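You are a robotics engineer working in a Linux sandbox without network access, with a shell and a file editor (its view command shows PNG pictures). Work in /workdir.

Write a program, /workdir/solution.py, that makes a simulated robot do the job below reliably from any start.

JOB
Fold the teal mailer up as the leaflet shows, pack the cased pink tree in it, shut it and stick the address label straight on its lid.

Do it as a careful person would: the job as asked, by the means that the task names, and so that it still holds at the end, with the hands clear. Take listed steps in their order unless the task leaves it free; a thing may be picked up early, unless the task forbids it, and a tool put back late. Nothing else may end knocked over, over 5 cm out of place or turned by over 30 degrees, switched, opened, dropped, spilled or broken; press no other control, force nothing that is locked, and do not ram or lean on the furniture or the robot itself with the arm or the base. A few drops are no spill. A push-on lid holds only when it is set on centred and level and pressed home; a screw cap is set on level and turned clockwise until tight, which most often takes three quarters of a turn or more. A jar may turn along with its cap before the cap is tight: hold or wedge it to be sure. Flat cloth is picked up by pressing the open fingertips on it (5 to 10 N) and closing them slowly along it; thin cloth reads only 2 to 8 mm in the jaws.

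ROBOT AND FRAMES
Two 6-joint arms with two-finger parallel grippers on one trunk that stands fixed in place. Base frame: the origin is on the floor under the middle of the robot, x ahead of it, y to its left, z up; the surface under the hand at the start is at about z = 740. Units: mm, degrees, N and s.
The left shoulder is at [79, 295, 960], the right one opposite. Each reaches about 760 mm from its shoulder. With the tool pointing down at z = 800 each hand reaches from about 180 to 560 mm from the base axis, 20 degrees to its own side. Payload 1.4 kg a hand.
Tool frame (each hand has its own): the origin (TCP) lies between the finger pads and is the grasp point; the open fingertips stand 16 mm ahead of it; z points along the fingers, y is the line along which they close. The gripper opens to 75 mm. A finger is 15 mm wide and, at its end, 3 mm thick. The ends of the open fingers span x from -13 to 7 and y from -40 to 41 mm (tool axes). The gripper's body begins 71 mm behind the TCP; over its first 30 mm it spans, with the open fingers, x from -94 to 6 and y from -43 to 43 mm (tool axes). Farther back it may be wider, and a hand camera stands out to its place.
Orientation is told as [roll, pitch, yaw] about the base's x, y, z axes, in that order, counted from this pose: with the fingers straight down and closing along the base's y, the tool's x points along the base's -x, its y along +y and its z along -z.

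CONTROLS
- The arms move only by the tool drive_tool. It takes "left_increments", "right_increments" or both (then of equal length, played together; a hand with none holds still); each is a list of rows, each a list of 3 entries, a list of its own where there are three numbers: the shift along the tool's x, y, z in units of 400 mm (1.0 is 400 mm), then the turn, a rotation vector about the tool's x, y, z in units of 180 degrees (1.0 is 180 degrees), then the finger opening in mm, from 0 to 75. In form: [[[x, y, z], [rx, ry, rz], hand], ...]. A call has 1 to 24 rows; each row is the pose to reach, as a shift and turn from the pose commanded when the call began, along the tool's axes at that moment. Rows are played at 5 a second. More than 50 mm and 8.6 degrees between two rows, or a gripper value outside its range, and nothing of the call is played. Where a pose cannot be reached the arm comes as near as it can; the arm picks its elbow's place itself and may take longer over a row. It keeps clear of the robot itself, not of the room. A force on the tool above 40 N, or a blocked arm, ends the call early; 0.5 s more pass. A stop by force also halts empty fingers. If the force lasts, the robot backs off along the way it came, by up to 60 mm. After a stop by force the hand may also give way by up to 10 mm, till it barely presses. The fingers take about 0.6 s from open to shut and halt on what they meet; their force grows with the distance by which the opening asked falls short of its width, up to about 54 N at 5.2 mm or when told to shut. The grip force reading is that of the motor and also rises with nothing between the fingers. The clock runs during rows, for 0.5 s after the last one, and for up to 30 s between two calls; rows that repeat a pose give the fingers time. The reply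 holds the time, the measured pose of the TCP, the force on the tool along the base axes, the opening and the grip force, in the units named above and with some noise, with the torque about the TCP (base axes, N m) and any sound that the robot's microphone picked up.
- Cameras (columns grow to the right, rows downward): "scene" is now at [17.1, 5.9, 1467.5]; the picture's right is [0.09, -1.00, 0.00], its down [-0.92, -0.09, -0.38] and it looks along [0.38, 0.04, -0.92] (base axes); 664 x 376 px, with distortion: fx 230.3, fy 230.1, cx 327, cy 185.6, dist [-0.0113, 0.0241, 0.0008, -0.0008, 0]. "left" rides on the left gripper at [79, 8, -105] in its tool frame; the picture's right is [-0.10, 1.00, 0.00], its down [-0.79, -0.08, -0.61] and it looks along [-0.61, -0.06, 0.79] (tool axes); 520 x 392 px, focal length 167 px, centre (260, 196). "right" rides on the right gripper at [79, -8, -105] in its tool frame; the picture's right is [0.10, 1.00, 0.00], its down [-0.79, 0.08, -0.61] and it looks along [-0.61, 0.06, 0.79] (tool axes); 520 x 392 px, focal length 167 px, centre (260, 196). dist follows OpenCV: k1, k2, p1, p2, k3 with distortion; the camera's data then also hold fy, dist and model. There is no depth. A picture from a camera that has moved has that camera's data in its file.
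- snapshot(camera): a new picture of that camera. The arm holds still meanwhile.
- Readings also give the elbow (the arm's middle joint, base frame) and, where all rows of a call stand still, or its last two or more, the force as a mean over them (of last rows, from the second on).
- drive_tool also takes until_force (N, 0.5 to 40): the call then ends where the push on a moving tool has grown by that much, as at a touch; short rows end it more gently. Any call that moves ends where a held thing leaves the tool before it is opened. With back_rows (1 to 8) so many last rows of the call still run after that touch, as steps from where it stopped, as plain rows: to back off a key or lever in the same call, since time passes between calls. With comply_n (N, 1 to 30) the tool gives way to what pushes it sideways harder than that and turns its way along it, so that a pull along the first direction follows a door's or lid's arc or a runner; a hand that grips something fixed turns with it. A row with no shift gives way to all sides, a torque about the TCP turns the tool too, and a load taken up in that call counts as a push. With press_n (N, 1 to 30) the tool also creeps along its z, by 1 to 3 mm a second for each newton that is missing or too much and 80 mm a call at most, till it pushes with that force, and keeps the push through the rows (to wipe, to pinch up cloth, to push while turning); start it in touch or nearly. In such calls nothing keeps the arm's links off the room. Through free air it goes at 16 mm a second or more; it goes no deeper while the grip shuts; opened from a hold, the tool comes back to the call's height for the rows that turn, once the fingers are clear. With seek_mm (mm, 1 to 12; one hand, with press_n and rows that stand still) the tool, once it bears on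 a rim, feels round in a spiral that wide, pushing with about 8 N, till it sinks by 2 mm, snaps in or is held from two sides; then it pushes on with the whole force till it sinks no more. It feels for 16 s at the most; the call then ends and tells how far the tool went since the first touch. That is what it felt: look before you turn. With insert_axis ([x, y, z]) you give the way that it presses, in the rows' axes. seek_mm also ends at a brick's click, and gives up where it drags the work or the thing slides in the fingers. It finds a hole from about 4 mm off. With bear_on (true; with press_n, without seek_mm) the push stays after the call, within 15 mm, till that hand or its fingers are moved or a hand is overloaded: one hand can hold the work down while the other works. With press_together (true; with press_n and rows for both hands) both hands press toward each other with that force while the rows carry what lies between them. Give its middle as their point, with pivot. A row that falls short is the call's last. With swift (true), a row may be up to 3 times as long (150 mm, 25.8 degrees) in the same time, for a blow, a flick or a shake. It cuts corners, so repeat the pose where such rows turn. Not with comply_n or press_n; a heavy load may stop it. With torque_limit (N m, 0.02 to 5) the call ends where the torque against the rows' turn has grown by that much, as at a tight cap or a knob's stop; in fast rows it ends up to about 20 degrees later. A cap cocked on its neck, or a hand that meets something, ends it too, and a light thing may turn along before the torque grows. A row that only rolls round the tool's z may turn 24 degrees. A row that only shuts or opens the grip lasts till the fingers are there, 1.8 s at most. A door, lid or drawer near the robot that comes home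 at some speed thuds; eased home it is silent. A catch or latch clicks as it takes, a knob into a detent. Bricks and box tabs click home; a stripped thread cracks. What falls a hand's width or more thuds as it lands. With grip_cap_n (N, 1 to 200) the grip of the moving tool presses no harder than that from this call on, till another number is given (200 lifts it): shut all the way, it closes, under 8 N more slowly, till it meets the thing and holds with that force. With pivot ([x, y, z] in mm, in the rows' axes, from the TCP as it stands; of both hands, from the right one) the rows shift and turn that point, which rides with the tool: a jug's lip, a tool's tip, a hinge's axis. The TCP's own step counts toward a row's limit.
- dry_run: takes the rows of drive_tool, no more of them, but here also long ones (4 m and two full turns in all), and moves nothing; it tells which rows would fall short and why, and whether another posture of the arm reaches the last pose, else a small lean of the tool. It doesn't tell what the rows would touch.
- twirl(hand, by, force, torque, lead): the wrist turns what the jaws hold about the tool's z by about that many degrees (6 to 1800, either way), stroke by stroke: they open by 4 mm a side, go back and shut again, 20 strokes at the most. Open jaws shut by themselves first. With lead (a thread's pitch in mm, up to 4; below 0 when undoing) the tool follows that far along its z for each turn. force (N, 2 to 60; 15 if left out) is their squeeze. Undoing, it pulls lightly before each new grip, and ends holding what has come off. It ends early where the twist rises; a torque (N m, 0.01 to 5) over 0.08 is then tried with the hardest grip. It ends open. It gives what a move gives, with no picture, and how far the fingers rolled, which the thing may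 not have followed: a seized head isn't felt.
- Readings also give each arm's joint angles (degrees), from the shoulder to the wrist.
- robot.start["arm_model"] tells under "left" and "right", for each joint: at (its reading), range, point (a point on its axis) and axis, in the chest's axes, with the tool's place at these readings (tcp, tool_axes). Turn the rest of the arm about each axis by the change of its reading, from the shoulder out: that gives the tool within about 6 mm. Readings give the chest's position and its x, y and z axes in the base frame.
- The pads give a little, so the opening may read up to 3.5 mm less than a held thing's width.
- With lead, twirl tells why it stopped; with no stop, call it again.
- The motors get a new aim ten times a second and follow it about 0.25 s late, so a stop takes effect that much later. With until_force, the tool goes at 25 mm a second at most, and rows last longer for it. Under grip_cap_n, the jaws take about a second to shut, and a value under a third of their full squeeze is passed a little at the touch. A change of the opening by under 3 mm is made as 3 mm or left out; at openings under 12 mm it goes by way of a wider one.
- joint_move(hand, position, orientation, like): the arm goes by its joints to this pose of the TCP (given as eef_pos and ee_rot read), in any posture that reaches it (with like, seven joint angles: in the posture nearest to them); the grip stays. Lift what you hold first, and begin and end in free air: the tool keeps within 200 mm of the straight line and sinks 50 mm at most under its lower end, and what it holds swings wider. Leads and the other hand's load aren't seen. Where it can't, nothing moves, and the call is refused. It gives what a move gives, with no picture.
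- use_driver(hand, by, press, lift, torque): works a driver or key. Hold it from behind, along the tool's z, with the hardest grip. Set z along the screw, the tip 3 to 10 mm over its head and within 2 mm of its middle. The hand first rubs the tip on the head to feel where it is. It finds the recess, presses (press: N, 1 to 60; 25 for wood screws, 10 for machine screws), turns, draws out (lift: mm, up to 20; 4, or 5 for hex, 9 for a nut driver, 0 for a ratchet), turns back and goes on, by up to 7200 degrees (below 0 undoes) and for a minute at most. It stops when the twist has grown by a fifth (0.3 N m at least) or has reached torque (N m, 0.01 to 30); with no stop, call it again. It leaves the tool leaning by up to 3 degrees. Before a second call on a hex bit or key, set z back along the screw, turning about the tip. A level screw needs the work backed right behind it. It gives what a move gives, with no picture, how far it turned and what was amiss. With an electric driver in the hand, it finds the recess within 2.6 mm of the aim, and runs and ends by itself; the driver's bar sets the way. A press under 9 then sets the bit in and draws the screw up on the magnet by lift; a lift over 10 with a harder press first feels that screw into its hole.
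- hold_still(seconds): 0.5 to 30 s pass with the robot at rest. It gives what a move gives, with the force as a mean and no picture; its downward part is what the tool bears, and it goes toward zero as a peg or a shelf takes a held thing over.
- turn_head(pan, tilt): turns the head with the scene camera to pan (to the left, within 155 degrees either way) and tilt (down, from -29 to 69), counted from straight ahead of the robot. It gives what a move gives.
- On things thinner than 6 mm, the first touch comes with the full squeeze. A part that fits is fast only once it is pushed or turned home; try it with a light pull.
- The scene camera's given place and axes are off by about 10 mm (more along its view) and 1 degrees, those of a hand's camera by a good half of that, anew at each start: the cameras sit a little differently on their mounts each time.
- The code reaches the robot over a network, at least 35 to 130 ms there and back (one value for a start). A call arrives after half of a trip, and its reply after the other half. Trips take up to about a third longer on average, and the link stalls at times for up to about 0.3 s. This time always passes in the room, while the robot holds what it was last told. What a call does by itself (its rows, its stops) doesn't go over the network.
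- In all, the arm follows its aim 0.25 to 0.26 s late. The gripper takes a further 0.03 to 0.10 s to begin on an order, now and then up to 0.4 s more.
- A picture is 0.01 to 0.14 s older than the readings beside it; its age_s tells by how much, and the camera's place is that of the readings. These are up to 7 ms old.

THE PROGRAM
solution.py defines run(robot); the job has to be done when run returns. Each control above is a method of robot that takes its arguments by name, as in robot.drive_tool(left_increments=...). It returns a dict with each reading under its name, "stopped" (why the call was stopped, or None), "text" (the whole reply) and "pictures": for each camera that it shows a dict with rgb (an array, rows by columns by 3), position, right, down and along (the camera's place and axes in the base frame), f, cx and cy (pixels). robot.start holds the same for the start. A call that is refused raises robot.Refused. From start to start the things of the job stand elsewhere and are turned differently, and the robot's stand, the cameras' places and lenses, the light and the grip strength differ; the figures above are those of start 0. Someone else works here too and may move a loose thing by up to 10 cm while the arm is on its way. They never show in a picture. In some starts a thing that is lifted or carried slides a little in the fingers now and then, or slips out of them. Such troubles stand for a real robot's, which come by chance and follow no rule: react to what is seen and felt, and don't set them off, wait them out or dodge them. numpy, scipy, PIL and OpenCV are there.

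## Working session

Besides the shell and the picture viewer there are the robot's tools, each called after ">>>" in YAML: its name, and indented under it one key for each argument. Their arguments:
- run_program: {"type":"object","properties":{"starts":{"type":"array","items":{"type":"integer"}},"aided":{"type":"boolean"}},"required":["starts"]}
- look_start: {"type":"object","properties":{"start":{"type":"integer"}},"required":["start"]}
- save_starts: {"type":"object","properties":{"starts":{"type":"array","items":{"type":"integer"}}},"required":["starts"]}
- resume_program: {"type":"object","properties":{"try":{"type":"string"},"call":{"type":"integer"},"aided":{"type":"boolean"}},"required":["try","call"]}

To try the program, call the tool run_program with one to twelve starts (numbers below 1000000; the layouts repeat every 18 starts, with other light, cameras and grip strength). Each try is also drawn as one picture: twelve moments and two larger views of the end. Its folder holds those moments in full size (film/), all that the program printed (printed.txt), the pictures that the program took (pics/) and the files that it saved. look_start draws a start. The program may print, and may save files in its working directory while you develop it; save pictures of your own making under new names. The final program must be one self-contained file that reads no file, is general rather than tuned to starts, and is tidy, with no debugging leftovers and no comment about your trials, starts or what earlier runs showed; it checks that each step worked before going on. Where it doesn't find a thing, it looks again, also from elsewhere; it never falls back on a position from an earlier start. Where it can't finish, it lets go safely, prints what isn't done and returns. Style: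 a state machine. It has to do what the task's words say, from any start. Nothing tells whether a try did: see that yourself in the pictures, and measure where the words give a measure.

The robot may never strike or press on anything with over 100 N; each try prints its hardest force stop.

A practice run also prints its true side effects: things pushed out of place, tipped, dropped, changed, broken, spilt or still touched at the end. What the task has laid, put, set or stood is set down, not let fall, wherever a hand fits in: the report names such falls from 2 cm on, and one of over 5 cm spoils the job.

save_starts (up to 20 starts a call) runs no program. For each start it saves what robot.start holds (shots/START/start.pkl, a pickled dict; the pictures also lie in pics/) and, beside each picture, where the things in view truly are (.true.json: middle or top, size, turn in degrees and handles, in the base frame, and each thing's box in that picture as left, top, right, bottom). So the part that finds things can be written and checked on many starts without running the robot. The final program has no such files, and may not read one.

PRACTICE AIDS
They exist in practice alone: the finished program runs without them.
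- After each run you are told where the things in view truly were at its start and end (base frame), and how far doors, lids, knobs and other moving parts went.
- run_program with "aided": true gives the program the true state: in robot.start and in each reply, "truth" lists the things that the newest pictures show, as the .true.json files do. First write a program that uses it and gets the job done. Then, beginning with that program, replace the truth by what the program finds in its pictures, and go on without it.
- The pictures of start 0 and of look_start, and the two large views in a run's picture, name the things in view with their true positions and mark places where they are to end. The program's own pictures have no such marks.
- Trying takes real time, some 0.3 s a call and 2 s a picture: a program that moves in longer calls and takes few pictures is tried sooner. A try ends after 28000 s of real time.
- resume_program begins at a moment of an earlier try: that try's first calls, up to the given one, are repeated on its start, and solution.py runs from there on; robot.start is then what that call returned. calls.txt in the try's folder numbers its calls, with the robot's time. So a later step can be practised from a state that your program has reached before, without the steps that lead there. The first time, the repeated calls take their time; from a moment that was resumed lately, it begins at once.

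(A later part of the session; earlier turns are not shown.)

```bash
cd /workdir; ls; wc -l src/*.py dev/*.py; cat src/a_geom.py src/b_mailer.py
```

```text
dev
pics
runs
shots
solution.py
src
start0
w
   204 src/a_geom.py
   101 src/b_mailer.py
   254 src/c_sight.py
   107 src/d_belief.py
   166 src/dd_room.py
   336 src/e_body.py
   176 src/f_plan.py
   276 src/g_paths.py
   295 src/h_hands.py
    67 src/i_case.py
   175 src/j_mover.py
    92 src/k_label.py
     7 dev/crop.py
   135 dev/ex.py
    36 dev/exp_calib.py
   104 dev/h.py
    59 dev/kin.py
    88 dev/lib0.py
   109 dev/model.py
    15 dev/mont.py
   118 dev/see.py
    21 dev/t1.py
    18 dev/t10.py
    17 dev/t11.py
    14 dev/t12.py
    17 dev/t13.py
    15 dev/t14.py
    25 dev/t15.py
     9 dev/t16.py
    28 dev/t17.py
    12 dev/t18.py
    27 dev/t19.py
    20 dev/t2.py
    18 dev/t20.py
    19 dev/t21.py
    17 dev/t22.py
     8 dev/t23.py
    10 dev/t24.py
     8 dev/t25.py
     8 dev/t26.py
     9 dev/t27.py
     9 dev/t28.py
    10 dev/t29.py
     9 dev/t3.py
    12 dev/t30.py
     7 dev/t31.py
     9 dev/t32.py
     6 dev/t33.py
     6 dev/t34.py
     7 dev/t35.py
    10 dev/t36.py
    32 dev/t37.py
    11 dev/t38.py
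     5 dev/t39.py
    30 dev/t4.py
    11 dev/t5.py
    22 dev/t6.py
    42 dev/t7.py
    20 dev/t8.py
    34 dev/t9.py
    16 dev/top.py
    34 dev/vis0.py
    22 dev/x1.py
     6 dev/x10.py
    18 dev/x11.py
     5 dev/x12.py
    15 dev/x13.py
     6 dev/x14.py
     7 dev/x15.py
    11 dev/x16.py
     9 dev/x17.py
     8 dev/x18.py
     9 dev/x19.py
    26 dev/x2.py
    12 dev/x20.py
    16 dev/x21.py
    12 dev/x22.py
    11 dev/x23.py
    17 dev/x3.py
    11 dev/x4.py
    12 dev/x5.py
    34 dev/x6.py
    16 dev/x7.py
    12 dev/x8.py
    21 dev/x9.py
  3898 total
import numpy as np
from scipy.spatial.transform import Rotation

# ---------------------------------------------------------------------------
# Poses: 4 x 4 matrices in mm and degrees; every function takes stacks of them
# ---------------------------------------------------------------------------

TABLE = 740.0
DOWN = np.diag([-1.0, 1.0, -1.0, 1.0])


def vec(*parts):
    return np.stack(np.broadcast_arrays(*parts), -1).astype(float)


def norm(v):
    return np.linalg.norm(v, axis=-1)


def unit(v):
    return v / np.maximum(norm(v), 1e-9)[..., None]


def sind(a):
    return np.sin(np.radians(a))


def cosd(a):
    return np.cos(np.radians(a))


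def atand(y, x):
    return np.degrees(np.arctan2(y, x))


def wrap(a, period=360):
    return (a + period / 2) % period - period / 2


def shift(*p):
    p = np.asarray(p[0], float) if len(p) == 1 else vec(*p)
    M = np.tile(np.eye(4), p.shape[:-1] + (1, 1))
    M[..., :3, 3] = p
    return M


def spin(*v):
    """Turn by a rotation vector."""
    v = np.asarray(v[0], float) if len(v) == 1 else vec(*v)
    M = shift(0 * v)
    if v.size:
        M[..., :3, :3] = Rotation.from_rotvec(np.radians(v).reshape(-1, 3)).as_matrix().reshape(v.shape + (3,))
    return M


def rotvec(M):
    v = Rotation.from_matrix(M[..., :3, :3].reshape(-1, 3, 3)).as_rotvec(degrees=True)
    return v.reshape(M.shape[:-2] + (3,))


def nudge(d, about=(0, 0, 0)):
    """Shift by d[:3] and turn by d[3:6] about a point."""
    return shift(d[..., :3] + about) @ spin(d[..., 3:6]) @ shift(-np.asarray(about, float))


def inv(M):
    return np.linalg.inv(M)


def apply(M, p):
    return np.einsum('...ij,...j->...i', M[..., :3, :3], np.asarray(p, float)) + M[..., :3, 3]


def carry(M, points):
    """Every point by every pose."""
    return points @ np.swapaxes(M[..., :3, :3], -1, -2) + M[..., None, :3, 3]


def blend(A, B, t):
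    t = np.asarray(t, float)[..., None]
    return shift(t * (B[:3, 3] - A[:3, 3])) @ A @ spin(t * rotvec(inv(A) @ B))


def on_table(x, y, yaw):
    return shift(x, y, TABLE) @ spin(0, 0, yaw)


def spot(M):
    """x, y and yaw of a pose."""
    return vec(M[..., 0, 3], M[..., 1, 3], atand(M[..., 1, 0], M[..., 0, 0]))


# ---------------------------------------------------------------------------
# The arms
# ---------------------------------------------------------------------------

SIDE = {'left': 1, 'right': -1}
HAND = {1: 'left', -1: 'right'}
OTHER = {'left': 'right', 'right': 'left'}
Q_MIN = np.array([-148, -88, 2, -88, 2, -118.0])
Q_MAX = np.array([173, 118, 175, 88, 178, 118.0])
STIFFNESS = np.array([75, 75, 77, 10.5, 10.8, 10.5])     # N m / rad of the motors
FLEX = np.array([0, 0.05, 0.06, 0.15, 0.3, 0.1])        # degrees / N m behind the encoders
FRICTION = np.array([0.08, 0.25, 0.18, 0.1, 0.12, 0.1])  # degrees that a joint trails
MASSES = [(1.2, (0, 0, 140)), (1.0, (130, 0, 50)), (0.45, (20, 0, -50)), (0.4, (0, 0, -30)),
          (0.55, (-35, 0, -75))]
UPPER_ARM, FOREARM, FOREARM_RISE = 264.0, np.hypot(245, 60), atand(60, 245)
WRIST_CENTRE = np.array([-44, 0, -166.3])


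def shoulder(hand):
    return np.array([60, 300 * SIDE[hand], 960.0])


def links(hand, q):
    """Frames of the upper arm, the forearm, the two wrist links and the tool."""
    s, q = SIDE[hand], np.moveaxis(q, -1, 0)
    upper = shift(shoulder(hand)) @ spin(0, 0, -s * q[0]) @ shift(20, 0, 0) @ spin(0, q[1], 0)
    fore = upper @ shift(0, 0, UPPER_ARM) @ spin(0, q[2] - 90, 0)
    wrist = fore @ shift(245, 0, 60) @ spin(0, q[3] - 90, 0)
    yoke = wrist @ shift(0, 0, -74) @ spin(s * (q[4] - 90), 0, 0)
    return upper, fore, wrist, yoke, yoke @ spin(0, 0, s * q[5]) @ DOWN @ shift(-WRIST_CENTRE)


def forward(hand, q):
    return links(hand, q)[-1]


def inverse(hand, M):
    """Joint angles for a tool pose; far outside their range where there are none."""
    w = apply(M, WRIST_CENTRE) - shoulder(hand)
    heading = atand(w[..., 1], w[..., 0])
    R = spin(0, 0, -heading) @ M @ DOWN
    pitch, twist = atand(R[..., 0, 2], R[..., 2, 2]), atand(R[..., 1, 0], R[..., 1, 1])
    roll = -np.degrees(np.arcsin(np.clip(R[..., 1, 2], -1, 1)))
    out, up = norm(w[..., :2]) - 20 + 74 * sind(pitch), w[..., 2] + 74 * cosd(pitch)
    span = np.hypot(out, up)
    k = (UPPER_ARM ** 2 + span ** 2 - FOREARM ** 2) / (2 * UPPER_ARM * span)
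    lift = atand(out, up) - np.degrees(np.arccos(np.clip(k, -1, 1)))
    droop = FOREARM_RISE - atand(up - UPPER_ARM * cosd(lift), out - UPPER_ARM * sind(lift))
    elbow = droop - lift + 90 - 500 * np.maximum(k - 1, 0)
    s = SIDE[hand]
    return vec(-s * heading, lift, elbow, pitch - droop + 90, 90 + s * roll, s * twist)


def joint_margin(q):
    """Degrees to the nearest joint limit; a stretched elbow counts as one."""
    stretch = (q[..., 2] - FOREARM_RISE - 12) / 2
    return np.minimum(np.minimum(q - Q_MIN, Q_MAX - q).min(-1), stretch)


def levers(hand, q, point, count=6):
    """Metres that a point moves per radian of each joint."""
    s = SIDE[hand]
    F = links(hand, q)
    axes = [np.array([0, 0, -s]), F[0][..., :3, 1], F[1][..., :3, 1], F[2][..., :3, 1],
            s * F[3][..., :3, 0], s * F[3][..., :3, 2]]
    origins = [shoulder(hand)] + [F[i][..., :3, 3] for i in (0, 1, 2, 3, 3)]
    return np.stack([np.cross(a, point - o) * (i < count) / 1000
                     for i, (a, o) in enumerate(zip(axes, origins))], -2)


def weight_torque(hand, q):
    return sum(9.81 * mass * levers(hand, q, apply(F, centre), i + 2)[..., 2]
               for i, (F, (mass, centre)) in enumerate(zip(links(hand, q), MASSES)))


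# Points of the tool: the middle of the shut fingertips, their corner on the camera's side, and the pads' middle.
TIP, HEEL, PAD = np.array([-1, 0, 16.0]), np.array([5, 0, 16.0]), np.array([-5, 0, 0.0])


def posed(point, yaw=0, pitch=0, roll=0, at=TIP):
    """Tool pose with its point `at` on `point`. Unturned, the fingers point down and close along y
    with the camera toward -x; pitch leans the hand toward +x and roll toward -y."""
    return shift(point) @ spin(0, 0, yaw) @ spin(roll, 0, 0) @ spin(0, pitch, 0) @ DOWN @ shift(-at)


FINGER_BALLS = np.array([(x, y, z, r) for z, y, r, xs in (
    (13, 0, 3.5, (3, -5)), (5, 0, 4.5, (2, -7, -14)), (-6, 1, 6, (1, -10, -21)),
    (-19, 3, 8, (0, -14, -27)), (-34, 6, 10, (-2, -20, -37)), (-52, 11, 13, (-4, -24, -44, -64)))
    for x in xs], float)
BODY_BALLS = np.array(
    [(x, y, -74, 15) for x in (-6, -31, -56, -81) for y in (-31, -10, 10, 31)]
    + [(-82, 0, -93, 17)] + [(-44, 0, z, 33) for z in (-105, -135, -165)]
    + [(x, 0, -113, 13) for x in (0, 20, 40, 60)] + [(86, 0, -114, 25)], float)
ARM_BALLS = [np.array([(0, 0, z, 48) for z in (50, 100, 155, 210, 264)], float),
             np.array([(x, 0, 57, 42) for x in (10, 60, 110, 160, 205)], float),
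             np.array([(5, 0, -8, 48), (45, 0, -74, 35), (78, 0, -74, 35)], float)]
FINGERS = 2 * len(FINGER_BALLS)


RADII = np.concatenate([FINGER_BALLS, FINGER_BALLS, BODY_BALLS, *ARM_BALLS])[:, 3]
HAND_BALLS = FINGERS + len(BODY_BALLS)


def hand_balls(M, gap):
    fingers = [carry(M @ shift(0, s * np.asarray(gap) / 2, 0), FINGER_BALLS[:, :3] * (1, s, 1)) for s in (1, -1)]
    return np.concatenate([*fingers, carry(M, BODY_BALLS[:, :3])], -2)


def arm_balls(hand, q, gap):
    """Centres and radii of balls that cover an arm, the fingers first."""
    F = links(hand, q)
    return np.concatenate([hand_balls(F[-1], gap)] + [carry(M, b[:, :3]) for M, b in zip(F, ARM_BALLS)], -2), RADII
import cv2
from a_geom import *

# ---------------------------------------------------------------------------
# The mailer. Its frame lies on the table under the middle of its bottom, x toward the lid.
# ---------------------------------------------------------------------------

CARD, WALL = 2.6, 60.5   # thickness of the card, height of a finished side


class Panel:
    """A flat piece of card that turns about a crease on its parent; angles count from flat."""

    def __init__(self, name, parent, pivot, axis, outline, holes=()):
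        self.name, self.parent = name, parent
        self.pivot, self.axis = np.array([*pivot, CARD / 2]), np.array([*axis, 0.0])
        self.rings = [np.array(ring, float) for ring in (outline, *holes)]
        hull = cv2.convexHull(self.rings[0].astype(np.float32))[:, 0].astype(float)
        step = unit(np.roll(hull, -1, 0) - hull)
        normal = np.c_[step[:, 1], -step[:, 0]]
        self.sides = np.c_[normal, 0 * hull[:, 0], -(normal * hull).sum(1)]
        self.planes = np.vstack([(0, 0, 1, -CARD), (0, 0, -1, 0), self.sides])
        self.corners = np.c_[hull, np.full(len(hull), CARD / 2)]


def cut_blank():
    def both(half):
        return half + [(x, -y) for x, y in half[::-1]]

    def arc(x, y, r, angles):
        return [(x + r * cosd(a), y + r * sind(a)) for a in angles]

    slots = [[(a * 18.6, b * 78.2), (a * 43.3, b * 78.2), (a * 43.3, b * 82.9), (a * 18.6, b * 82.9)]
             for a in (1, -1) for b in (1, -1)]
    notch, round_end = arc(-116.6, 0, 11, (15, 40, 65, 90)), arc(265.5, 54, 17, (90, 67, 45, 22, 0))
    panels = [
        Panel('bottom', None, (0, 0), (0, 0), both([(-59, 88), (59, 88)]), slots),
        Panel('front', 'bottom', (-59, 0), (0, 1), both(notch + [(-116.6, 84.7), (-59, 84.7)])),
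        Panel('back', 'bottom', (59, 0), (0, -1), both([(59, 84.7), (117, 84.7)])),
        Panel('lid', 'back', (117, 0), (0, -1), both([(117, 76.5), (231.5, 76.5)])),
        Panel('tuck', 'lid', (231.5, 0), (0, -1), both([(231.5, 71)] + round_end))]
    ear = [(61.9, 84.7), (61.9, 134), (65.5, 138.1), (98, 138.1), (107.8, 123), (111.8, 112), (114.5, 84.7)]
    wing = [(119, 76.5), (121.7, 87.5), (126.3, 95), (131.5, 100.8), (168, 124.9), (207.6, 124.7), (224.6, 76.5)]
    for side, s in SIDE.items():
        for name, parent, crease, outline in (
                ('front ear', 'front', 84.7, [(-x, y) for x, y in ear]),
                ('back ear', 'back', 84.7, ear),
                ('outer', 'bottom', 88.2, [(-59.2, 88), (-59.2, 145.5), (59.2, 145.5), (59.2, 88)]),
                ('top', f'{side} outer', 146.1, [(-55.3, 145.5), (-55.3, 152.5), (55.3, 152.5), (55.3, 145.5)]),
                ('inner', f'{side} top', 153, [(-55.3, 152.5), (-52.5, 208.5), (52.5, 208.5), (55.3, 152.5)]),
                ('wing', 'lid', 76.5, wing)):
            panels.append(Panel(f'{side} {name}', parent, (0, s * crease), (s, 0),
                                [(x, s * y) for x, y in outline]))
    return panels


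PANELS = cut_blank()
INDEX = {panel.name: i for i, panel in enumerate(PANELS)}
RIDES_ON = np.eye(len(PANELS), dtype=bool)
for _i, _panel in enumerate(PANELS[1:], 1):
    RIDES_ON[_i] |= RIDES_ON[INDEX[_panel.parent]]


def folded(folds):
    """Poses of all panels, each from its place in the flat blank, for these crease angles."""
    own = (shift([p.pivot for p in PANELS]) @ spin(np.array([p.axis for p in PANELS]) * folds[:, None])
           @ shift([-p.pivot for p in PANELS]))
    for i, panel in enumerate(PANELS[1:], 1):
        own[i] = own[INDEX[panel.parent]] @ own[i]
    return own


def card_distance(frames, points, panels=PANELS):
    """Distance from points to each panel, the panels first."""
    result = []
    for panel in panels:
        M = frames[INDEX[panel.name]]
        local = (points - M[:3, 3]) @ M[:3, :3]
        beside = (local @ panel.sides[:, :3].T + panel.sides[:, 3]).max(-1)
        above = abs(local[..., 2] - CARD / 2) - CARD / 2
        result.append(np.hypot(np.maximum(beside, 0), np.maximum(above, 0)))
    return np.array(result)


def rim_samples(step=3.0):
    """Points along the rims of the panels, with their outward normals, panels and rings."""
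    rows = []
    for i, panel in enumerate(PANELS):
        for r, ring in enumerate(panel.rings):
            ends = np.roll(ring, -1, 0)
            outward = np.sign((ring[:, 0] * ends[:, 1] - ring[:, 1] * ends[:, 0]).sum()) * (-1 if r else 1)
            for a, b in zip(ring, ends):
                length, t = norm(b - a), unit(b - a)
                count = max(1, int((length - 2) / step))
                for d in (np.arange(count) + 0.5) / count * max(length - 2, 0) + min(1, length / 2):
                    rows.append((*(a + t * d), 0, outward * t[1], -outward * t[0], 0, i, r))
    rows = np.array(rows)
    return rows[:, :3], rows[:, 3:6], rows[:, 6].astype(int), rows[:, 7] > 0


RIM, RIM_NORMAL, RIM_PANEL, RIM_IN_SLOT = rim_samples()
```

```bash
cd /workdir; cat src/f_plan.py src/g_paths.py
```

```text
from e_body import *

# ---------------------------------------------------------------------------
# Choosing how a hand is turned. Paths are written for the mailer's left side, in its
# frame; for the right side they are mirrored.
# ---------------------------------------------------------------------------

MIRROR = {'left': np.eye(4), 'right': np.diag([1.0, -1.0, 1.0, 1.0])}
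SAME_SIDE = {'left': np.arange(len(PANELS)),
             'right': np.array([INDEX[' '.join(OTHER.get(word, word) for word in p.name.split())] for p in PANELS])}
FINGER_DEPTH = np.tile(16 - FINGER_BALLS[:, 2], 2)
ROOM_NEEDED = np.r_[np.interp(FINGER_DEPTH, (3, 11, 22, 68), (-3, -1.5, 0, 4)), np.full(len(BODY_BALLS), 6),
                    np.full(sum(map(len, ARM_BALLS)), 12)]
LID_PANELS = [panel for panel, rides in zip(PANELS, RIDES_ON) if rides[INDEX['lid']]]
TIP_CORNERS = np.array([(x, y, 16.0) for x in (-8, 6) for y in (-1.7, 1.7)])
TURNS = np.array([posed((0, 0, 0), yaw, pitch, roll, at=np.zeros(3))
                  for yaw in range(-180, 180, 15) for pitch in range(-60, 61, 10) for roll in range(-60, 61, 10)
                  if np.hypot(pitch, roll) < 66])


def mirrored(side, poses):
    return MIRROR[side] @ poses @ MIRROR[side]


def pressing(newtons):
    return np.array([0.0, 0.0, -newtons])


def creased(folds, **angles):
    folds = folds.copy()
    for name, angle in angles.items():
        folds[INDEX[name.replace('_', ' ')]] = angle
    return folds


def frame_of(name, folds):
    return folded(folds)[INDEX[name]]


def poking(point, direction, turns=TURNS):
    """Poses of a shut hand, turned every way, whose foremost corner touches a point."""
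    corners = carry(turns, TIP_CORNERS)
    depth = corners @ direction
    weight = np.exp(depth - depth.max(-1, keepdims=True))
    middle = (corners * weight[..., None]).sum(-2) / weight.sum(-1, keepdims=True)
    return shift(point - middle - (depth.max(-1) - middle @ direction)[..., None] * direction) @ turns


def crowding(spare):
    return np.exp(-np.maximum(spare, -30) / 3)


class Path:
    """Stages of a move, each with the poses that the tool could take (its ways), its opening and the crease
    angles. The fingers may touch the panels named; at its last stage the hand also keeps clear of the card
    in the passing states.
    A snug path may come that much nearer to the card. A free path may change from one way to another."""

    def __init__(self, stages, touching=(), free=False, bias=0.0, contact=TIP, press=0, passing=(), snug=0):
        poses, gaps, folds = zip(*stages)
        self.poses = np.array(np.broadcast_arrays(*poses)).reshape(len(stages), -1, 4, 4)
        self.gaps, self.folds = np.array(gaps, float), np.array(folds)
        self.touching, self.free, self.contact, self.press = touching, free, contact, press
        self.passing, self.renew = passing, None
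        self.slack, self.cost = np.full((2, *self.poses.shape[:2]), -99.0)
        needed = (RADII + ROOM_NEEDED)[:HAND_BALLS]
        for i, (poses, gap, folds) in enumerate(zip(self.poses, self.gaps, self.folds)):
            centres = hand_balls(poses, gap)
            ways = np.flatnonzero((centres[..., 2] - needed).min(1) > -3)
            centres = centres[ways]
            card = np.min([card_distance(folded(state), centres) for state in self.states(i)], 0) + snug
            card[[INDEX[name] for name in touching], :, :FINGERS] = 99
            spare = np.minimum(card.min(0), centres[..., 2])
            self.slack[i, ways], self.cost[i, ways] = (spare - needed).min(1), crowding(spare - needed).sum(1)
        self.cost += bias
        if not free:
            self.slack[:] = self.slack.min(0)

    def states(self, i):
        return [self.folds[i], *(self.passing if i == len(self.folds) - 1 else ())]

    def surroundings(self, body, hand, poses, gap):
        """Joint angles, their margins, the arm's balls and their spare room, for poses in the room."""
        q = body.belief.joints(hand, poses)
        margin = joint_margin(q) - 4
        reached = margin > -3
        centres = body.belief.balls(hand, q[reached], gap)[0]
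        spare = np.minimum(body.room.obstacles(centres) - np.maximum(ROOM_NEEDED, 5),
                           plate_distance(centres) - ROOM_NEEDED) - RADII
        if self.press:
            command = loaded(hand, q[reached], TIP, pressing(self.press))
            margin[reached] = np.minimum(margin[reached], joint_margin(command) - 3)
            spare = np.minimum(spare, plate_distance(arm_balls(hand, command, gap)[0]) - RADII - 6)
        return q, margin, reached, centres, spare

    def leeway(self, body, hand, side, boxes):
        """Roughly, how much room the joints and the surroundings leave for each of many poses of the mailer."""
        count = len(self.poses)
        best = np.full((len(boxes), 1), 99.0)
        for i in np.unique(np.rint(np.r_[np.linspace(0, count - 1, 5), 1, self.folds.sum(1).argmax()]).astype(int)):
            ways = np.flatnonzero(self.slack[i] >= 0)
            ways, alive = ways[::1 + len(ways) // 70], best.max(1) > -3
            if not len(ways):
                return np.full(len(boxes), -99.0)
            poses = boxes[alive, None] @ mirrored(side, self.poses[i, ways])
            _, margin, reached, centres, spare = self.surroundings(body, hand, poses, self.gaps[i])
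            wrist = carry(inv(boxes[alive])[np.nonzero(reached)[0]], centres[:, -3:])
            card = card_distance(folded(self.folds[i][SAME_SIDE[side]]), wrist, LID_PANELS).min(0)
            spare[:, -3:] = np.minimum(spare[:, -3:], card - (RADII + ROOM_NEEDED)[-3:])
            margin[reached] = np.minimum(margin[reached], spare.min(-1, initial=99) / 2)
            stage = np.full((len(boxes), len(ways)), -99.0)
            stage[alive] = margin
            best = np.minimum(best, stage.max(1, keepdims=True) if self.free else stage)
        return best.max(1)


class Plan:
    """The best way along a path for a hand and a pose of the mailer; its slack is below 0 where it is too tight."""

    def __init__(self, body, hand, side, path, box, others):
        self.hand, self.side, self.path, self.belief = hand, side, path, body.belief
        self.slack, self.cost = -99.0, 1e6
        slack, cost = np.full(path.slack.shape, -99.0), np.full(path.slack.shape, 1e6)
        q = np.zeros(slack.shape + (6,))
        for i, box in enumerate(np.broadcast_to(box, (len(slack), 4, 4))):
            ways = np.flatnonzero((path.slack[i] > -3) & (path.free or slack[:i].min(0, initial=0) > -3))
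            q[i, ways], margin, reached, centres, spare = path.surroundings(
                body, hand, box @ mirrored(side, path.poses[i, ways]), path.gaps[i])
            ways, margin = ways[reached], margin[reached]
            if not len(ways):
                return
            other = ball_distance(centres, *(others[i] if isinstance(others, list) else others))
            spare = np.minimum(spare, other - 10 - RADII - ROOM_NEEDED)
            for state in path.states(i):
                card = card_distance(box @ folded(state[SAME_SIDE[side]]), centres[:, HAND_BALLS:]).min(0)
                spare[:, HAND_BALLS:] = np.minimum(spare[:, HAND_BALLS:], card - (RADII + ROOM_NEEDED)[HAND_BALLS:])
            slack[i, ways] = np.minimum(np.minimum(spare.min(1), margin), path.slack[i, ways])
            cost[i, ways] = (path.cost[i, ways] + crowding(spare).sum(1) + crowding(spare.min(1) / 5)
                             + crowding(margin) + 3 * crowding(margin / 2.7) + 30 * (slack[i, ways] < 0))
        self.ways = self.smoothest(cost) if path.free else np.full(len(cost), cost.sum(0).argmin())
        stages = np.arange(len(cost))
        self.local, self.q = mirrored(side, path.poses[stages, self.ways]), q[stages, self.ways]
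        self.contact = apply(MIRROR[side], np.broadcast_to(path.contact, (cost.shape[1], 3))[self.ways[-1]])
        self.slack, self.cost = slack[stages, self.ways].min(), cost[stages, self.ways].mean()
        if norm(rotvec(inv(self.local[:-1]) @ self.local[1:])).max() > 45 and path.free:
            self.slack = -99.0

    def smoothest(self, cost):
        """The cheapest sequence of ways that turns little from stage to stage."""
        kept = np.argsort(cost, 1)[:, :500]
        turns = [self.path.poses[i, ways, :3, :3].reshape(-1, 9) for i, ways in enumerate(kept)]
        total, back = cost[0, kept[0]], []
        for i in range(1, len(cost)):
            angle = np.degrees(np.arccos(np.clip((turns[i] @ turns[i - 1].T - 1) / 2, -1, 1)))
            sums = total + (angle / 12) ** 2 + 1e3 * (angle > 27)
            back.append(sums.argmin(1))
            total = sums.min(1) + cost[i, kept[i]]
        choice = [total.argmin()]
        for link in back[::-1]:
            choice.append(link[choice[-1]])
        return kept[np.arange(len(cost)), choice[::-1]]

    def refresh(self):
        """Keep the way, but follow the creases as they are now believed to stand."""
        if self.path.renew:
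            path = self.path.renew(self.belief.folds[SAME_SIDE[self.side]])
            self.local = mirrored(self.side, path.poses[np.arange(len(self.ways)), self.ways])

    @property
    def poses(self):
        """The poses in the room, for the place where the mailer is now believed to be."""
        return self.belief.box @ self.local

    def balls(self):
        """The arm's balls at each stage."""
        return [self.belief.balls(self.hand, q, gap) for q, gap in zip(self.q, self.path.gaps)]
from f_plan import *

# ---------------------------------------------------------------------------
# The paths that fold the mailer
# ---------------------------------------------------------------------------

OVERBEND = 138.0   # card keeps about six tenths of a bend, so a wall bent this far stands nearly upright
PACKED = shift(0, 0, CARD) @ spin(0, 0, 90)   # the case in the mailer


def rest_angle(bend):
    """Where a crease comes to rest after a bend."""
    return max(0.64 * (bend - 10), 0)


def renewable(maker):
    """The path can be made again for other crease angles."""
    def make(folds, *rest, **named):
        path = maker(folds, *rest, **named)
        path.renew = lambda folds: maker(folds, *rest, **named)
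        return path
    return make


def finger_corner(side, gap):
    return HEEL + (0, side * 0.52 * gap, 0)


def choices(*options):
    return grid(*options).T


def pinch_path(folds, point, yaw, inner, width, run_up, crease, touching, pitch, stiff):
    """One finger presses `run_up` short of a point of a crease, the other takes the edge `width` beyond it.
    The hand rolls over and the edge rises with it, while the pressing finger slides into the crease; it must
    not get there first. `inner` is the side of the tool that the pressing finger is on. A stiff crease that
    is still flat wants the whole fingertip against the edge, so a small pitch."""
    def stage(roll, height, short, slack=0):
        gap = (width * cosd(rest) + short + slack - 3) / 1.04
        place = shift(np.add(point, (0, 0, height + 2.5 * sind(roll))))
        pose = place @ posed(apply(spin(0, 0, yaw), (0, inner * short, 0)), yaw, pitch,
                             -inner * roll, finger_corner(inner, gap))
        return pose, gap, creased(folds, **{crease: max(roll, 0) + rest})

    rest = folds[INDEX[crease]]
    shorts = np.linspace(run_up - 1, 0, int((run_up - 1) / 3.2) + 1)
    start = np.linspace(-2.5, 19.5, 12)
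    return Path([stage(-2.5, height, run_up, 7) for height in (40, 6, 0)]
                + [stage(roll, 0, shorts[i * len(shorts) // len(start)]) for i, roll in enumerate(start)]
                + [stage(roll, 0, 0, -4) for roll in np.linspace(21.5, 47, 4)],
                touching, bias=-pitch * (0.15 if stiff and rest < 4 else 0.01),
                contact=finger_corner(inner, width), press=16)


PITCHES = (-1, -5, -10, -17, -25, -35)


def front_pinch(folds):
    along, pitch = choices((-40, 30, 70), PITCHES)
    return pinch_path(folds, vec(-59, along, CARD), -90, 1, 57.6, 16, 'front',
                      ('bottom', 'front', 'left front ear', 'right front ear'), pitch, True)


def back_pinch(folds):
    """The outer finger stands in the notch between an ear and a wing."""
    return pinch_path(folds, (61.9, 105, CARD), -86, -1, 50.8, 14, 'back',
                      ('left outer', 'bottom', 'back', 'left back ear', 'left wing'), np.array(PITCHES), True)


def side_pinch(folds):
    return pinch_path(folds, (-10, 153, CARD), 0, -1, 55.5, 8, 'left inner', ('left outer', 'left top', 'left inner'),
                      np.array(PITCHES), False)


@renewable
def front_roll(folds):
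    """The hand takes the raised front wall and turns with it."""
    def stage(wall, depth, gap, lead=0, back_off=0):
        state = creased(folds, front=wall)
        hold = posed(vec(-59 - depth, along, CARD / 2), -90, pitch, 90 - lead) @ shift(0, 0, -back_off)
        return frame_of('front', state) @ hold, gap, state

    along, pitch = choices((-50, -25, 25, 50, 70), (5, -5, -15, -25, -35, -45))
    rest = folds[INDEX['front']]
    lead = np.clip(75 - rest, 0, 36)
    return Path([stage(rest, 44, 30, lead, 30), stage(rest, 44, 30, lead)]
                + [stage(a, 38, 3) for a in np.linspace(rest + lead, OVERBEND, 8)]
                + [stage(a, 38, 3) for a in np.linspace(OVERBEND, 86, 5)[1:]] + [stage(86, 38, 30, 0, 45)],
                ('front', 'left front ear', 'right front ear'))


@renewable
def back_roll(folds, last=OVERBEND):
    """The hand takes a wing and carries the lid round the back wall's crease, so that the lid stays straight."""
    pitch, bend = choices(np.arange(-15, -80, -5), (0, 12, 25))

    def stage(angle, back_off, gap):
        state = creased(folds, back=angle)
        wing = nudge(vec(0, 0, 0, bend * np.clip((90 - angle) / 60, 0, 1), 0, 0), (0, 76.5, CARD / 2))
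        hold = posed((186, 100, CARD / 2), -90, pitch, -90) @ shift(0, 0, -back_off)
        return frame_of('lid', state) @ wing @ hold, gap, state

    rest = folds[INDEX['back']]
    crease = apply(inv(stage(90, 0, 3)[0]), (59, 85, 59))
    return Path([stage(rest, 50, 36), stage(rest, 0, 36)]
                + [stage(a, 0, 3) for a in np.linspace(rest, last, 12)]
                + [stage(a, 0, 3) for a in np.linspace(last, 0.62 * last, 6)[1:]] + [stage(0.62 * last, 50, 36)],
                ('left wing', 'lid', 'tuck'), bias=bend / 10, contact=crease)


def poke_path(folds, name, point, last):
    """A fingertip pushes a panel round its crease."""
    def stage(angle, away):
        state = creased(folds, **{name: angle})
        M = frame_of(name, state)
        return poking(apply(M, (*point, -away)), M[:3, 2]), 0, state

    rest = folds[INDEX[name]]
    angles = np.linspace(rest, last, int((last - rest) / 19) + 2)
    return Path([stage(rest, 14)] + [stage(a, 0) for a in angles], free=True)


def ear_poke(folds, wall, last=138):
    """The push is low on the ear, where it hardly leans the wall."""
    return poke_path(folds, f'left {wall} ear', (75 if wall == 'back' else -75, 124), last)


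def wall_poke(folds, wall, last=140, along=70):
    return poke_path(folds, wall, (104 if wall == 'back' else -104, along), last)


SIDE_PANELS = ('left outer', 'left top', 'left inner', 'left front ear', 'left back ear')


def top_roll(folds):
    """The side's narrow top bends only if it is clamped. One finger slides under the inner wall as far as the
    top's crease; the hand bends that crease over, and then raises the side."""
    along, pitch = choices((-45, -35, -25, -15), (-10, -16, -22, -28))

    def slide(y, z, gap):
        return posed(vec(along, y, z), 0, pitch, -58, finger_corner(1, gap)), gap, folds

    def clamp(outer, top, gap=3, back_off=0):
        state = creased(folds, left_outer=outer, left_top=top, left_inner=0)
        hold = posed(vec(along, 146.6 + back_off, CARD / 2), 0, pitch, -90, HEEL)
        return frame_of('left top', state) @ hold, gap, state

    return Path([slide(228, 16, 34), slide(212, 5, 34), slide(185, 4, 30), slide(162, 3.5, 16), slide(147, 3.5, 9)]
                + [clamp(*angles) for angles in ((3, 29), (3, 50), (2, 72), (1, 95), (0, 115), (3, 93), (15, 76),
                                                 (30, 68), (45, 62), (58, 56), (32, 60))]
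                + [clamp(32, 60, 24, 70)], SIDE_PANELS, snug=9)


@renewable
def side_close(folds):
    """The open hand straddles the side, leaning out, and its outer finger brings the outer wall upright.
    The inner finger then takes the inner wall round and down; leaning in, the hand seats the tabs."""
    along, pitch = choices((-5, -20, 10), (0, -10, -20, -30, -40))

    def stage(outer, lean=42, gap=75, depth=11, bend=None, clear=0):
        state = creased(folds, left_outer=outer, **({'left_top': 80, 'left_inner': bend} if bend else {}))
        slope = max(outer, 48)
        point = vec(along, 89.5 + 58 * cosd(outer) - depth * cosd(slope) + clear,
                    max(1.3 + 58 * sind(outer) - depth * sind(slope), 3))
        return posed(point, 0, pitch, -lean, finger_corner(1, gap)), gap, state

    rest = folds[INDEX['left outer']]
    start = stage(rest, clear=9)
    return Path([(start[0] @ shift(0, 0, -75), *start[1:]), start] + [stage(a) for a in np.linspace(rest, 90, 5)]
                + [stage(90, *rest) for rest in ((42, 48), (20, 46, 12, 10), (0, 46, 14, 30), (0, 39, 27, 52),
                                                 (0, 29, 36, 70), (-8, 20, 38, 86, 4), (-8, 14, 38, 100, 4),
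                                                 (8, 10, 34, 100), (0, 9, 26, 100), (-14, 9, 26, 100, 3),
                                                 (0, 24, -15, 100))],
                SIDE_PANELS, snug=4, contact=finger_corner(1, 48))


@renewable
def wing_hold(folds, passing=()):
    """The hand takes the lid across the crease of a flat wing, clear of the tuck flap's way."""
    along, flip, slant = choices((180, 192, 204), (1, -1), (30, 40, 50, 60, 70))
    take = frame_of('lid', folds) @ posed(vec(along, 64, CARD / 2), -90 * flip, -slant * flip, -90 * flip)
    return Path([(take @ shift(0, 0, -75), 34, folds), (take, 34, folds), (take, 3, folds)], ('lid', 'left wing'),
                bias=-along / 30, press=4, passing=passing, contact=PAD)


def tuck_poke(folds, last=116):
    """The tuck flap and the wings are bent no more than needed: their spring against the walls keeps the lid shut."""
    return poke_path(folds, 'tuck', (274, -20), last)


def wing_poke(folds, last=122):
    """The push is near the lid's hinge, where it bends the wing rather than the lid."""
    return poke_path(folds, 'left wing', (171, 119), last)


@renewable
def lid_close(folds):
    """One finger goes down behind the lid while the other draws the tuck flap in. Held so, the lid is turned
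    until the flap is behind the front wall; the finger on the lid then presses it home."""
    along, flip, pitch = choices((-35, -10, 15), (1, -1), (-40, -28, -15, -3, 12))

    def stage(depth, gap, clear, lean, lid, tuck):
        state = creased(folds, lid=lid, tuck=tuck)
        pose = posed(vec(231.5 - depth, along, -clear), -90 * flip, pitch, -flip * (90 + lean), HEEL)
        return frame_of('lid', state) @ pose @ shift(0, -0.52 * gap * flip, 0), gap, state

    def drawn(tuck, lid, clear=0, lean=20, reach=30):
        """The front fingertip is on the flap, `reach` from its crease."""
        across = CARD / 2 * (1 - cosd(tuck)) + reach * sind(tuck) + clear
        depth = across * sind(lean) / cosd(lean) - reach * cosd(tuck) - CARD / 2 * sind(tuck)
        return stage(depth, across / cosd(lean) / 1.04, clear, lean, lid, tuck)

    lid, tuck = folds[INDEX['lid']], folds[INDEX['tuck']]
    touch = drawn(tuck, lid, 4)
    return Path([(touch[0] @ shift(0, 0, -back), *touch[1:]) for back in (60, 10)]
                + [drawn(tuck + share * (116 - tuck), lid, clear) for share, clear in ((0.35, 4), (0.7, 3), (1, 0))]
                + [drawn(116, angle) for angle in np.linspace(lid, 69, 6)[1:]]
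                + [stage(*rest) for rest in ((23, 44, 0, 42, 72, 100), (23, 62, 0, 70, 76, 99), (23, 64, 0, 84, 90, 90),
                                             (23, 64, 45, 84, 90, 90))],
                ('lid', 'tuck'), bias=abs(pitch) / 40 + abs(along) / 30, contact=PAD, snug=2, press=10)


def hold_path(folds, points, touching, press=15, lean=52, count=1, passing=()):
    """The shut fingers come down on one of the points and stay there for `count` stages."""
    turns = TURNS[TURNS[:, 2, 2] < -cosd(lean)][::3]
    poses = np.concatenate([poking(np.array(point), np.array([0, 0, -1.0]), turns) for point in points])
    return Path([(shift(0, 0, 12) @ poses, 0, folds)] + count * [(poses, 0, folds)], touching, press=press,
                passing=passing)


@renewable
def handle_path(folds, count=2, press=0, passing=()):
    """The hand takes the raised front wall from above, and keeps it upright until `count` stages are over."""
    along, flip, pitch = choices((-50, -38, -26, 26, 38, 55), (1, -1), (-50, -42, -34, -24, -10, 5, 20, 35))
    upright = creased(folds, front=90)
    take, keep = (frame_of('front', state) @ posed(vec(-93, along, CARD / 2), -90 * flip, pitch, 90 * flip)
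                  for state in (folds, upright))
    above = shift(52 * frame_of('front', folds)[:3, :3] @ (-1, 0, 0)) @ take
    return Path([(above, 26, folds), (take, 26, folds)] + (count - 1) * [(keep, 3, upright)],
                ['front'] + [ear for ear in ('left front ear', 'right front ear') if folds[INDEX[ear]] < 20],
                bias=abs(pitch + 10) / 40, press=press, passing=passing, contact=PAD)


def moving(folds, passing):
    return RIDES_ON @ np.ptp(np.vstack([folds, passing]), axis=0) > 0


def front_hold(folds, passing):
    if folds[INDEX['front']] > 60 and not moving(folds, passing)[INDEX['front']]:
        return handle_path(folds, press=9, passing=passing)


def fingertip_hold(folds, passing):
    """A fingertip presses on a panel that lies flat; that does not keep the mailer from tipping."""
    points, moves = [(0, -50, CARD), (0, 50, CARD)], moving(folds, passing)
    for side, s in SIDE.items():
        if folds[INDEX[f'{side} outer']] < 8 and not moves[INDEX[f'{side} inner']]:
            points += [(-20, 115 * s, CARD), (20, 115 * s, CARD), (0, 135 * s, CARD)]
    touching = [p.name for p, m in zip(PANELS, moves) if not m and p.name.endswith(('bottom', 'outer', 'top'))]
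    return hold_path(folds, points, touching, passing=passing)


def packing_path(folds, pitches):
    """Setting the case down in the mailer, with the hand at any of these pitches."""
    put = PACKED @ posed((0, 0, 25), *choices((0, 180), pitches), at=PAD)
    return Path([(shift(0, 0, 75) @ put, 63, folds), (put, 63, folds)])


def case_path(folds, origin, target, touching=()):
    """The hand comes down on the tree's case, and sets it down elsewhere. Its pitch stays as it is;
    a roll that it needs for reach goes, since the case settles between the pads."""
    flip, pitch, roll, turn = choices((0, 180), np.arange(-40, 41, 10), (0, -12, 12, -24, 24), (0, 180))
    take = origin @ posed((0, 0, 25), flip, pitch, roll, at=PAD)
    put = target @ posed((0, 0, 25), flip + turn, pitch, at=PAD)
    return Path([(take @ shift(0, 0, -70), 75, folds), (take, 75, folds), (put, 63, folds),
                 (shift(0, 0, 75) @ put, 63, folds)], touching, bias=abs(pitch) / 20 + abs(roll) / 3)
```

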